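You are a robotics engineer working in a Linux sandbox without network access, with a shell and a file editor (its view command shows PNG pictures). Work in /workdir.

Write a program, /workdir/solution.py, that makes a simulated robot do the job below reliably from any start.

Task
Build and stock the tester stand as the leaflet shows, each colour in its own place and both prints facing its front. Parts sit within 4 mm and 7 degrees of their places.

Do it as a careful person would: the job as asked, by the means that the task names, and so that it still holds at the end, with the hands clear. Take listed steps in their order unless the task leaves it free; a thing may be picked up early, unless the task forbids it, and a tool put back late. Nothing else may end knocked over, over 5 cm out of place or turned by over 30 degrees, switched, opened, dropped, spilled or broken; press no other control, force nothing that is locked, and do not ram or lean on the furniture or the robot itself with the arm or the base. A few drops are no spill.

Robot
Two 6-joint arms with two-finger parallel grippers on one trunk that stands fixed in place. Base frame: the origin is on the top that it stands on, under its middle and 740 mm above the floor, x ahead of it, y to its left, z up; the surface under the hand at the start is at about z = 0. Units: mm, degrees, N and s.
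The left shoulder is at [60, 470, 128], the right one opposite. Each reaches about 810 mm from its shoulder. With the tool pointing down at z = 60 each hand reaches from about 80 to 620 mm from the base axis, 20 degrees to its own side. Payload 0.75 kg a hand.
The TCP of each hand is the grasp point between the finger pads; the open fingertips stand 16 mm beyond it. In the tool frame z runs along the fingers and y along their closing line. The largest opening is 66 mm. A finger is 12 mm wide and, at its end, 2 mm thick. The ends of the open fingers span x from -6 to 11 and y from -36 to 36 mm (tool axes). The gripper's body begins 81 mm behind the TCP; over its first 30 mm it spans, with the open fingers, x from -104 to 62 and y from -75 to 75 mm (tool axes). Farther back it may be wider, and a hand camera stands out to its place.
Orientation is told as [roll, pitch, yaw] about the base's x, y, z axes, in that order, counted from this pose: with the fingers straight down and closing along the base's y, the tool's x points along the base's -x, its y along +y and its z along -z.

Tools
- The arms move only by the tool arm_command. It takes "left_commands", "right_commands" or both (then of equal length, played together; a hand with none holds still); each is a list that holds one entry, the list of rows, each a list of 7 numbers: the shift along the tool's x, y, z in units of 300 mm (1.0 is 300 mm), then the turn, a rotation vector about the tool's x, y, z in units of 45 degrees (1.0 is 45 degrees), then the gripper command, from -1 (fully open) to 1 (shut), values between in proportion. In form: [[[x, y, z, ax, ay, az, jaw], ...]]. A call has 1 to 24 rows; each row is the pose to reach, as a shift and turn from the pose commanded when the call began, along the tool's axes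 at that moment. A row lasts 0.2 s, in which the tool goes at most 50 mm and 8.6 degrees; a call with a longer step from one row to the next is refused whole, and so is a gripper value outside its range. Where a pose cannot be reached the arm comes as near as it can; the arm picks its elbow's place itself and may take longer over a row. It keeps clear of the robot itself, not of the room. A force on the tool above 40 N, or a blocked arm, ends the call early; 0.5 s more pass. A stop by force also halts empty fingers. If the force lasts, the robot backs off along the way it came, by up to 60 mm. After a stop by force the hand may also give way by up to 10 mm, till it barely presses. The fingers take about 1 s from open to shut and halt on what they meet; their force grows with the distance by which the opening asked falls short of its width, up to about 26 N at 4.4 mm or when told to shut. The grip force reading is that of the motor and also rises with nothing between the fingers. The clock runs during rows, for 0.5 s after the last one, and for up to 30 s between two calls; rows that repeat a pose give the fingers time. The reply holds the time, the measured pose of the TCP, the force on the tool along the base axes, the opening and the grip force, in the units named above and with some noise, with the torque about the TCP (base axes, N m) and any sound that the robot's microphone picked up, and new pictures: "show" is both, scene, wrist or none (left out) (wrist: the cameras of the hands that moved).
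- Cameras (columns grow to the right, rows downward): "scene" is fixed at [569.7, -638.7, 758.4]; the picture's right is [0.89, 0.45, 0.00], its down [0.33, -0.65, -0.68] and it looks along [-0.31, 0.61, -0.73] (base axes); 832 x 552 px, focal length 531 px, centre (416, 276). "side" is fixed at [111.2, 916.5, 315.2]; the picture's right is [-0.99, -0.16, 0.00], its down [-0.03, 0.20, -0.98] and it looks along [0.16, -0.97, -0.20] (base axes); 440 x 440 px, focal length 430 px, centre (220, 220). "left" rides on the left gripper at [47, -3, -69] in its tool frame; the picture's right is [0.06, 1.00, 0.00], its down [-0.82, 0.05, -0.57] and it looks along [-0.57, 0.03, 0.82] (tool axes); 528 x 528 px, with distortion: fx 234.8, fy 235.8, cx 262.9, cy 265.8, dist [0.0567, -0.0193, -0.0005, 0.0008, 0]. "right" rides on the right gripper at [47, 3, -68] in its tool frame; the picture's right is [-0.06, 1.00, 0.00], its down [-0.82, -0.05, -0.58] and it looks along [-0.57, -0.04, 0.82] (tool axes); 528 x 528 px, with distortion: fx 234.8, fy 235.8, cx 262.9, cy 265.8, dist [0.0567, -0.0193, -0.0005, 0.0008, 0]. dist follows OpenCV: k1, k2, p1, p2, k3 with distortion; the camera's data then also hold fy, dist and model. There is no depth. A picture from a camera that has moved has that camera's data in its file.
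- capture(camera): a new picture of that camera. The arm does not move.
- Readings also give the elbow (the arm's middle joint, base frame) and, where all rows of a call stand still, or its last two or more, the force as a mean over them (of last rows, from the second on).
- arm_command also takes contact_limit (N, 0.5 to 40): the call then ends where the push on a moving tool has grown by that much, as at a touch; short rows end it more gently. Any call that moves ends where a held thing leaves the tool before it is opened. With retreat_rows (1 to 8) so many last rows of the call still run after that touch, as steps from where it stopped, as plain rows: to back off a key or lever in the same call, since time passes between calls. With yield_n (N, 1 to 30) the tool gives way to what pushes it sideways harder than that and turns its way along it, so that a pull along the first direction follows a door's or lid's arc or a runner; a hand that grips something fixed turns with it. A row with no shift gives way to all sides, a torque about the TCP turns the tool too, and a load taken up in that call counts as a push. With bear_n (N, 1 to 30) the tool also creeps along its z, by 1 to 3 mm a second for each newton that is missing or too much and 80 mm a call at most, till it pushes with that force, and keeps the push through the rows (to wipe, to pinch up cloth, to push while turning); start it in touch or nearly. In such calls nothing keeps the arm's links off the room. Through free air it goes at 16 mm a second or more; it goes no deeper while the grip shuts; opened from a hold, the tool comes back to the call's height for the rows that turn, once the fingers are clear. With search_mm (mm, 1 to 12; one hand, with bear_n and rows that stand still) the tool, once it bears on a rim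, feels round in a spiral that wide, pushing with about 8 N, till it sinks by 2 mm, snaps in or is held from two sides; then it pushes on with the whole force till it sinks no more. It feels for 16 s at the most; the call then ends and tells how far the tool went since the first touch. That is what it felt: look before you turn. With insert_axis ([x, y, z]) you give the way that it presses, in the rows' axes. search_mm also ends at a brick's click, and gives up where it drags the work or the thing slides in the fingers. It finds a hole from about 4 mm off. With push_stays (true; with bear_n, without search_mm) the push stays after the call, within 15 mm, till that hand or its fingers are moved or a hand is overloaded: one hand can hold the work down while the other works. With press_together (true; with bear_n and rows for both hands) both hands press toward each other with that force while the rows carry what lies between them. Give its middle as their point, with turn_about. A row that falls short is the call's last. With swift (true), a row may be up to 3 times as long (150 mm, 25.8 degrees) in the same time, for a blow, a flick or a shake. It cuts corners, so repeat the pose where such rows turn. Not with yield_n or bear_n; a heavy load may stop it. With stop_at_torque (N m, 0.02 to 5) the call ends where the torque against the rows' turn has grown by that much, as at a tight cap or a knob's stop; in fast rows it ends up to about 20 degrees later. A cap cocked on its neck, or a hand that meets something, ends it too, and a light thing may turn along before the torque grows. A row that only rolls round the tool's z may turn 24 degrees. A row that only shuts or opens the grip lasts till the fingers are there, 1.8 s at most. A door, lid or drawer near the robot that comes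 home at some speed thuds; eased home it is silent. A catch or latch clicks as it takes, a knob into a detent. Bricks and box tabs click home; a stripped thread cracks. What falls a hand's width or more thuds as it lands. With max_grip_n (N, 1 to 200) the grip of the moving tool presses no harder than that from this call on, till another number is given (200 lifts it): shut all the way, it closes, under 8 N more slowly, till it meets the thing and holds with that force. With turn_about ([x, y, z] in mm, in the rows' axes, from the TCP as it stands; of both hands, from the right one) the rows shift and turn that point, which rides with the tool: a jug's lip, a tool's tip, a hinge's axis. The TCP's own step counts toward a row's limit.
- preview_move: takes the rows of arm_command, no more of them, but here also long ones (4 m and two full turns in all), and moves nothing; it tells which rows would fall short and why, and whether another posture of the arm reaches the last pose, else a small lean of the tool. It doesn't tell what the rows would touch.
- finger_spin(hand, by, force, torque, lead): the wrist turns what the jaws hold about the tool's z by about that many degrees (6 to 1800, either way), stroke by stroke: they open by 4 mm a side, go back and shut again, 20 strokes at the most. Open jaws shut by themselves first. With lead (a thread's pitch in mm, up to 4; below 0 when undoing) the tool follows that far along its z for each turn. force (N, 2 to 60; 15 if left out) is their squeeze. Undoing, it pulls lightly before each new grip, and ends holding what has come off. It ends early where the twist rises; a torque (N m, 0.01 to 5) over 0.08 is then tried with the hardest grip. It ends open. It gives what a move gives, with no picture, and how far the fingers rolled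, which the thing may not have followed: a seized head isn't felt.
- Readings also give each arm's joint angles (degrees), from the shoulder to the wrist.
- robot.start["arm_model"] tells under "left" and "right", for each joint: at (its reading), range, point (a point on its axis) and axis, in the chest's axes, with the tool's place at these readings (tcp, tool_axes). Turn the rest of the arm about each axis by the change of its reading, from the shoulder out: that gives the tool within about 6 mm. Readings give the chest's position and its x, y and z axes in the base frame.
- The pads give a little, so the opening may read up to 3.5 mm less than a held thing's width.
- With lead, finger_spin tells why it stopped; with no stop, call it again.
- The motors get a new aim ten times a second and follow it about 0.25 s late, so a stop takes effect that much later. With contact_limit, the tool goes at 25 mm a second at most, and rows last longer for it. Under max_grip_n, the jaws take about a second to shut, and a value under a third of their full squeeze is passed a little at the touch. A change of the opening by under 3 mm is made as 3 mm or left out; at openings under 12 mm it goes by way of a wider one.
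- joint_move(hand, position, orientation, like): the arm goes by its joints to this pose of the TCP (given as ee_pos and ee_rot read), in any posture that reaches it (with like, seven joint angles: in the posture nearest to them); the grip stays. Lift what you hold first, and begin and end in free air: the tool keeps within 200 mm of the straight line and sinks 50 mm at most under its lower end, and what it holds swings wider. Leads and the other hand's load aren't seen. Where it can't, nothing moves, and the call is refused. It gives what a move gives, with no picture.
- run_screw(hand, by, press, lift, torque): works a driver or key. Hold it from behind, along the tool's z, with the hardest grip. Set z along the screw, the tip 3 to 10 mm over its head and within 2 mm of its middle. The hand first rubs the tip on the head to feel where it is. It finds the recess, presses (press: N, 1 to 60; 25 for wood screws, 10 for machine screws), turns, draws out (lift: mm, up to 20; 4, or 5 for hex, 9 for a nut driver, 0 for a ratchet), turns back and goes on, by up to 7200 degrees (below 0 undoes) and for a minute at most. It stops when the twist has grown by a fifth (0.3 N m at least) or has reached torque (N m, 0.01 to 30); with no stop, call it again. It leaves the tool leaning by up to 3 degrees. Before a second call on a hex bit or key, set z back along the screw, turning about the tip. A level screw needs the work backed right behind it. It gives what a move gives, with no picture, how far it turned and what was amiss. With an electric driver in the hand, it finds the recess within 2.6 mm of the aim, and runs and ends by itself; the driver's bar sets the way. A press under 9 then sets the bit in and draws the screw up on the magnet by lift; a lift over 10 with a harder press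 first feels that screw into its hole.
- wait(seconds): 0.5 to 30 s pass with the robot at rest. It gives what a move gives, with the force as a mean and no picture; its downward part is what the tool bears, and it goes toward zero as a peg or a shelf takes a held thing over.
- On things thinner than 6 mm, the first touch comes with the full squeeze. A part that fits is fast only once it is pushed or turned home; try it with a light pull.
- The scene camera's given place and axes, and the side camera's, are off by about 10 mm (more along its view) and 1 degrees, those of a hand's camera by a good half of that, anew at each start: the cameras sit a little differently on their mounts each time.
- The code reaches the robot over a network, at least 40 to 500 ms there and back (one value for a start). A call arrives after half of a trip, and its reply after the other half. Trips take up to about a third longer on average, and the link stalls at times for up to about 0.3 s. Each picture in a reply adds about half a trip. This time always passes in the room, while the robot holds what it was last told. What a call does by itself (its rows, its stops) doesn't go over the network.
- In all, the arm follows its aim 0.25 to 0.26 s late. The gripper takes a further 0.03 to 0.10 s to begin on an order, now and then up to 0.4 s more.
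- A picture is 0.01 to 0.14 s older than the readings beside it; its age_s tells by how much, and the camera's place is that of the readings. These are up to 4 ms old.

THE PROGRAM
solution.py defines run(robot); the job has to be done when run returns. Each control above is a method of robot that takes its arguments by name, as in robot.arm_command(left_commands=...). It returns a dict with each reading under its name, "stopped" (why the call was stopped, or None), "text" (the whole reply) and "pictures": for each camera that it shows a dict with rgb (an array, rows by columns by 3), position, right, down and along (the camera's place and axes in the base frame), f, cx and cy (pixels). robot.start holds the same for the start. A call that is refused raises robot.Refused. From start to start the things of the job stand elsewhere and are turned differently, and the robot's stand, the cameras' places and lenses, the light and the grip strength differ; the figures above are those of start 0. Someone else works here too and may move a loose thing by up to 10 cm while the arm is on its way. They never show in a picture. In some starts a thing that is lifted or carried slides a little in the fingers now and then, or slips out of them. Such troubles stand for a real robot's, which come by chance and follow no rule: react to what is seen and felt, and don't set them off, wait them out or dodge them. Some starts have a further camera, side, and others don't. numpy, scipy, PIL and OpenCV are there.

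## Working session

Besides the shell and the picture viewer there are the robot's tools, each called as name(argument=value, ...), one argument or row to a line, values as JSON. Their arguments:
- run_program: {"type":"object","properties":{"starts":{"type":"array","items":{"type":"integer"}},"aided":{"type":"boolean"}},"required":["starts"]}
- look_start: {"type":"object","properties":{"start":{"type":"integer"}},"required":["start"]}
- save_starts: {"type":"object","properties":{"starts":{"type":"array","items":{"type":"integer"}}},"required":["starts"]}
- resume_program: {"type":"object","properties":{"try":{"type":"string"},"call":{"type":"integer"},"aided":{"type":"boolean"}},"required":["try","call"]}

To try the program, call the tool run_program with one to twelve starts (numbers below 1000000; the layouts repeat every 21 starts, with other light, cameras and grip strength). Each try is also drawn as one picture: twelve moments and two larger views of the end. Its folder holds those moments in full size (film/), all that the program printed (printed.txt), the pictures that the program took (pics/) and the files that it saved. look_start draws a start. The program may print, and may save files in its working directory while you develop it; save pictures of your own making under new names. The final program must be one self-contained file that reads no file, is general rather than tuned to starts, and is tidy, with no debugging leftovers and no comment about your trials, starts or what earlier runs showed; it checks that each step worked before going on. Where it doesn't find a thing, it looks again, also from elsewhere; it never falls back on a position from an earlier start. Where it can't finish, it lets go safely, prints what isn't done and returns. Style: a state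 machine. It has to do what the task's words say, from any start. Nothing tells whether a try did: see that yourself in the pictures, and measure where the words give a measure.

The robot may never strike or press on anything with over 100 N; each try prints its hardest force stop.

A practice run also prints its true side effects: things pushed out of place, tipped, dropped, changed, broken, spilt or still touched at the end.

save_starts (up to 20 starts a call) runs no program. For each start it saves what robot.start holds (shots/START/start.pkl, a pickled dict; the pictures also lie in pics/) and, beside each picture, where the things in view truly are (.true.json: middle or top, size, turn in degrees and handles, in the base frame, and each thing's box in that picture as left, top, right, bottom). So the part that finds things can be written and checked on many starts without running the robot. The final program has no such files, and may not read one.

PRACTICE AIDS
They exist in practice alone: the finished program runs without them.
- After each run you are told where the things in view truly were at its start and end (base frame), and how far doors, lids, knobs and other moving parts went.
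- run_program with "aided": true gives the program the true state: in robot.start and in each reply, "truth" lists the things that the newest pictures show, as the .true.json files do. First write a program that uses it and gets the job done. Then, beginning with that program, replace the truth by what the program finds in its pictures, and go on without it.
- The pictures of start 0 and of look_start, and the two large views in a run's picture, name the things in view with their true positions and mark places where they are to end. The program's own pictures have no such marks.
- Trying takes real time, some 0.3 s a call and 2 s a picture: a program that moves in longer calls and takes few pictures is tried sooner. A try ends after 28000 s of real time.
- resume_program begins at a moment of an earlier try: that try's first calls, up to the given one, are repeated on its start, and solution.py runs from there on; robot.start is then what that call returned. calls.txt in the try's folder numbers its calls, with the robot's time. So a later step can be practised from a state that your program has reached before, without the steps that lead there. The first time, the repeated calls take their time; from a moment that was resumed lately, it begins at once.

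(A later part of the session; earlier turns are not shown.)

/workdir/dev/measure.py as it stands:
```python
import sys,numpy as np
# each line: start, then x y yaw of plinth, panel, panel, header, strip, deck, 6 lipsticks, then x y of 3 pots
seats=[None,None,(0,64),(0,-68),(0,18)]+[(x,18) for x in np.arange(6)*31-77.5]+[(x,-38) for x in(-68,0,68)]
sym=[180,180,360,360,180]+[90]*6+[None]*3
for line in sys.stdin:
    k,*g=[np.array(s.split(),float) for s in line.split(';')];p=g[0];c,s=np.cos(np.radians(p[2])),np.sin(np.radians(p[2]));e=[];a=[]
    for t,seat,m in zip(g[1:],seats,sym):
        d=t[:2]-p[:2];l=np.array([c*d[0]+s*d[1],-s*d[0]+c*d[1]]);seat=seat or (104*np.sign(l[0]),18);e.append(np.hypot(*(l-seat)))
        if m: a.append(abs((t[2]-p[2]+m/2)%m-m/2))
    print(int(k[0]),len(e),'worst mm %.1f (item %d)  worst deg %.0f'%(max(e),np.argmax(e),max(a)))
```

```bash
cd /workdir; cat dev/src/80_transfer.py | sed -n 1,175p
```

```text
# ---------------------------------------------------------------- choosing a grip

STAND_OFF = 45.0


def is_in_stand(cell, place):
    return PLINTH_BLOCK.at(cell.plinth).distance(place[:3, 3] * [1, 1, 0]) <= 0


def lift_for(cell, part, place):
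    """How far the part has to be lifted straight up before it is free."""
    return max(28.0, part.seat[2, 3] + part.kind.depth + 12 - place[2, 3] if is_in_stand(cell, place) else 0)


def station_costs(cell, arm, part, place, grips, opening, rise, backing):
    """For each of these grips of the part at this place: how awkward it is, infinite where it can't be had."""
    tools, skin = place @ grips, hand_skin(opening)
    stations = np.array([tools, shift(z=rise) @ place @ part.kind.entering(grips) @ grips,
                         shift(z=-4) @ tools, tools @ shift(z=-backing)])
    costs = np.full(len(tools), np.inf)
    usable = arm.reaches(stations.reshape(-1, 4, 4)).reshape(4, -1).all(0)
    if usable.any():
        q = arm.joints(stations[:, usable].reshape(-1, 4, 4)).reshape(4, -1, 6)
        room = np.min([arm_clearance(arm, angles, skin, cell.obstacles(None, (part,))) for angles in q[[0, 3]]]
                      + [clearance(tools[usable], skin[skin[:, 2] < -55], part.solids(place))], 0)
        q = q / DEG
        excess = [45 - q[..., 2].min(0), 35 - q[..., 4].min(0), abs(q[0, :, 5]) - 150,
                  3 * (q[0, :, 1] - 61), 6 * (5 - room)]
        strain = ((np.maximum(0, excess) / 12) ** 2).sum(0) + (q[0, :, 3] / 45) ** 2
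        costs[usable] = np.where(room > -0.6, strain, np.inf)
    return costs


def leaving_costs(cell, arm, part, goal, grips, hold):
    return station_costs(cell, arm, part, goal, grips, hold.leaving, part.kind.depth + 12, 20)


class Transfer:
    """One trip of a part: how awkward it is, the arm, its hold and grip, and the goal.

    A goal in the stand also has a socket, which is the same pose in the plinth's frame.
    """

    def __init__(self, cost=np.inf, arm=None, hold=None, grip=None, goal=None, socket=None):
        self.cost, self.arm, self.hold, self.grip, self.goal, self.socket = cost, arm, hold, grip, goal, socket


def ready_pose(place, grip):
    return place @ grip @ shift(z=-STAND_OFF - 10)


def hover_pose(kind, goal, grip):
    return shift(z=kind.depth + 24) @ goal @ shift(*kind.aside or ()) @ grip


def has_way(cell, part, start, transfer):
    """Whether the arm finds a free way to the part at the start, and with it from there to the goal."""
    arm, hold, grip, solids = transfer.arm, transfer.hold, transfer.grip, cell.obstacles(None, (part,))
    coming = np.array([arm.q, arm.joints(ready_pose(start, grip))])
    going = arm.joints(np.array([shift(z=lift_for(cell, part, start)) @ start @ grip,
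                                 hover_pose(part.kind, transfer.goal, grip)]))
    return bool(plan_path(arm, going, loaded_skin(part.kind, hold.width, grip), solids, 6)
                and plan_path(arm, coming, hand_skin(hold.taking), solids + part.solids(start), 6))


def best_transfer(cell, part, start, goal):
    """The least awkward way to take the part from the start to the goal."""
    kind, best = part.kind, Transfer()
    for hold, arm in itertools.product(kind.holds, cell.arms):
        if hold.costs.min() > best.cost:
            continue
        taking = station_costs(cell, arm, part, start, hold.grips, hold.taking, lift_for(cell, part, start), STAND_OFF)
        taking += 5 * part.times_tried(start @ hold.grips)
        if np.isfinite(taking).any():
            leaving = leaving_costs(cell, arm, part, goal, hold.grips, hold)
            costs = hold.costs + taking + np.array([leaving[hold.turned(angle)] for angle in kind.symmetries])
            for turning, grip in zip(*np.unravel_index(np.argsort(costs, None)[:12:4], costs.shape)):
                if costs[turning, grip] < best.cost:
                    turned = goal @ turn(z=kind.symmetries[turning])
                    socket = inv(cell.plinth) @ turned if is_in_stand(cell, goal) else None
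                    transfer = Transfer(costs[turning, grip], arm, hold, hold.grips[grip], turned, socket)
                    transfer.cost += 0 if has_way(cell, part, start, transfer) else 30
                    best = transfer if transfer.cost < best.cost else best
    return best


def free_spots(cell, part, near):
    """Places on the table with room all round for the part, or else the roomiest ones; the nearest first."""
    points = ground_grid((80, 441), (-340, 301), 10, 40).reshape(-1, 3)
    room = np.min([solid.distance(points) for solid in cell.occluders((part,))], 0)
    points = points[room >= min(45 + norm(part.kind.solids[0].half[:2]), np.sort(room)[-8])]
    return [planar(*point[:2]) for point in sorted(points, key=lambda point: norm(point - near))]


def halfway_stops(cell, part):
    """Halfway stops where the part can be left, to be taken up again with another grip or by the other hand.

    Each comes with the goal that follows it and with what the detour costs.
    """
    seat, spots = cell.plinth @ part.seat, free_spots(cell, part, (part.place[:3, 3] + cell.plinth[:3, 3]) / 2)
    slots = [cell.plinth @ other.seat for other in cell.parts
             if other.kind is part.kind is PANEL and other is not part and other.socket is None and part.socket is None]
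    for stop in spots[:24:2] if part.kind in (POT, LIPSTICK) else slots:
        yield stop, seat, 6
    if part.place[2, 2] < 0.8 and part.kind in (PANEL, LIPSTICK, POT):
        body = part.kind.solids[0]
        flat = turn(y=90) if part.kind is POT else flattened(part, part.place)
        flat = shift(*body.half[0] * UP - (flat @ body.place)[:3, 3]) @ flat
        for spot, yaw in itertools.product(spots[:15:3], range(0, 360, 45)):
            for goal in [seat] + slots if part.kind is PANEL else [spot]:
                yield spot @ turn(z=yaw) @ flat, goal, 6 if goal is seat else 20


def plan_transfer(cell, part):
    """The next trip of the part: to its seat, or to a halfway stop if that is much handier."""
    best = best_transfer(cell, part, part.place, cell.plinth @ part.seat)
    # A lipstick or a pot that lies is better stood up first: the hand that has picked it up sees little of the stand.
    least = best.cost + 30 * (part.kind in (LIPSTICK, POT) and part.place[2, 2] < 0.5)
    for stop, goal, penalty in halfway_stops(cell, part) if least > 14 else ():
        first = best_transfer(cell, part, part.place, stop) if penalty < least else Transfer()
        if first.cost + penalty < least:
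            cost = first.cost + penalty + best_transfer(cell, part, first.goal, goal).cost
            if cost < least:
                best, least = first, cost
    return best


# ---------------------------------------------------------------- putting a part in

def slid_grip(view, arm, has_touched):
    """The grip after what the picture shows of how the part has slid, or pivoted, between the pads."""
    match = find_in_hand(view, arm, has_touched)
    # A pot's glossy lid stands out but faintly against the fingers.
    if match.clarity < CLEAR - 0.15 * (arm.held.kind is POT):
        return arm.grip
    change = untwist(arm.grip @ match.place)
    is_plain = norm(change[3:]) > 3 * DEG or (has_touched and norm(change[:2]) > 2.5)
    shares = np.full(6, 1.0 if is_plain else arm.held.kind.sway(apply(arm.grip, CAMERA)))
    shares[2] = abs(change[2]) > 2.5
    return inv(twist(shares * change)) @ arm.grip


def measured_grip(view, arm):
    """The grip on a part that was taken up from where it had fallen, and may sit between the pads in any way."""
    mount, pads = arm.mount(), arm.grip @ shift(*PINCH)
    covariance = moved(spread((3, 0.3, 3), (2, 6, 2)), pads) + moved(spread(0.15, 0.1), arm.grip @ mount)
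    steps = list(itertools.product((0, -5, 5), (0, -5, 5), (0, -10, 10)))
    grips = [pads @ shift(x, 0, z) @ turn(y=pivot) @ shift(*-PINCH) for x, z, pivot in steps]
    matches = [match_edges(view, mount, arm.held.edges, inv(grip), covariance, (6, 4, 3, 2)) for grip in grips]
    best = max(zip(matches, steps), key=lambda pair: pair[0].clarity - 0.002 * norm(pair[1]))[0]
    return inv(best.place) if best.clarity > CLEAR else arm.grip


def set_down(arm, goal):
    """Lowers the hand from above this pose till the held part, or a fingertip beside it, bears on the table."""
    goal = shift(z=max(0, 1 - apply(goal, hand_skin(arm.width)[:, :3])[:, 2].min())) @ goal
    arm.glide(shift(z=8) @ goal)
    arm.settle(shift(z=8) @ goal, PINCH, (3, 3, 2), 1.0, 3)
    arm.touch_down(goal)


def leave_on_table(cell, arm):
    """Leaves a part that the hand still holds on a free spot of the table."""
    if not arm.holds():
        arm.held = None
        return
    part, tool = arm.held, arm.tool()
    points = apply(arm.held_place(), part.kind.skin)
    foot = np.r_[points[:, :2].mean(0), points[:, 2].min()]
    hovers = cell.free(arm, np.array([shift(*spot[:3, 3] - foot + 25 * UP) @ tool
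                                      for spot in free_spots(cell, part, foot)]), 5)
    if len(hovers):
        cell.travel(arm, arm.joints(hovers[0]))
```

```bash
cd /workdir; python3 dev/measure.py <<'E'
244;312 10 -90;330 114 -90;331 -94 90;378 10 -90;245 9 -90;331 11 90;331 89 -90;330 58 90;331 26 -90;331 -4 90;332 -35 -180;332 -66 90;274 78;275 10;276 -58
245;214 108 180;318 90 179;110 91 0;213 44 180;214 176 180;214 91 0;292 91 180;260 90 89;229 90 -90;199 90 -90;168 90 -90;137 91 -90;282 145;214 145;146 146
246;182 -25 -70;162 79 -70;235 -116 110;242 -3 -70;118 -49 -70;198 -19 -70;172 54 110;182 26 110;192 -5 110;203 -34 -160;214 -63 -160;225 -91 20;123 26;146 -38;170 -101
247;290 6 -87;302 111 -87;314 -97 93;354 9 -87;222 3 -87;308 7 -87;304 85 -177;306 54 3;308 23 93;310 -9 93;310 -40 -177;313 -69 -87;248 72;252 5;257 -63
248;293 40 -92;314 144 88;306 -64 88;356 38 -92;225 42 -92;310 40 88;313 118 88;312 86 -92;311 56 178;310 25 88;309 -6 178;307 -37 -92;258 111;256 42;253 -26
249;311 40 -90;328 144 -90;329 -64 90;376 40 -90;243 40 -90;329 40 90;328 117 90;328 87 -90;328 55 -90;329 25 -90;330 -5 90;329 -38 -180;273 109;273 40;273 -28
250;257 54 93;234 157 -87;246 -51 -87;191 50 93;325 59 93;239 53 -86;245 -24 -176;243 6 -177;241 37 -87;239 68 4;237 99 -86;234 130 -87;299 -11;295 57;291 125
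251;364 13 -87;376 118 93;388 -89 93;427 18 -87;296 9 -87;383 15 93;378 92 4;380 60 93;382 30 -87;383 0 -177;385 -31 94;387 -62 4;322 78;327 12;331 -57
252;321 80 167;216 87 -13;418 39 167;306 18 167;337 146 167;317 63 -14;393 46 166;363 51 166;333 59 -104;303 67 -14;272 74 166;241 81 -14;396 101;330 117;264 132
254;329 57 -94;354 160 -94;340 -48 86;395 52 -94;261 62 -94;348 56 -94;352 133 -4;351 101 86;349 71 86;347 39 -94;344 10 86;342 -21 176;296 128;292 60;287 -7
255;361 0 -19;269 52 -19;465 -18 -19;384 62 -19;339 -64 -19;368 17 -20;295 43 -110;325 33 160;353 23 -20;383 11 -110;412 0 160;440 -10 -110;285 -14;349 -36;414 -58
E
cmp solution.py runs/050_start255/solution.py && cmp solution.py runs/049_start232/solution.py && echo same; grep -n -E "open\(|pickle|truth|/workdir|imwrite|imread" solution.py; tail -4 solution.py
```

```text
244 14 worst mm 2.5 (item 9)  worst deg 0
245 14 worst mm 1.1 (item 5)  worst deg 1
246 14 worst mm 1.8 (item 7)  worst deg 0
247 14 worst mm 1.7 (item 10)  worst deg 0
248 14 worst mm 1.8 (item 11)  worst deg 0
249 14 worst mm 1.8 (item 9)  worst deg 0
250 14 worst mm 2.2 (item 2)  worst deg 1
251 14 worst mm 1.9 (item 2)  worst deg 1
252 14 worst mm 1.6 (item 8)  worst deg 1
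254 14 worst mm 2.2 (item 2)  worst deg 0
255 14 worst mm 2.6 (item 2)  worst deg 1
same


def run(robot):
    Job(robot).run()
```

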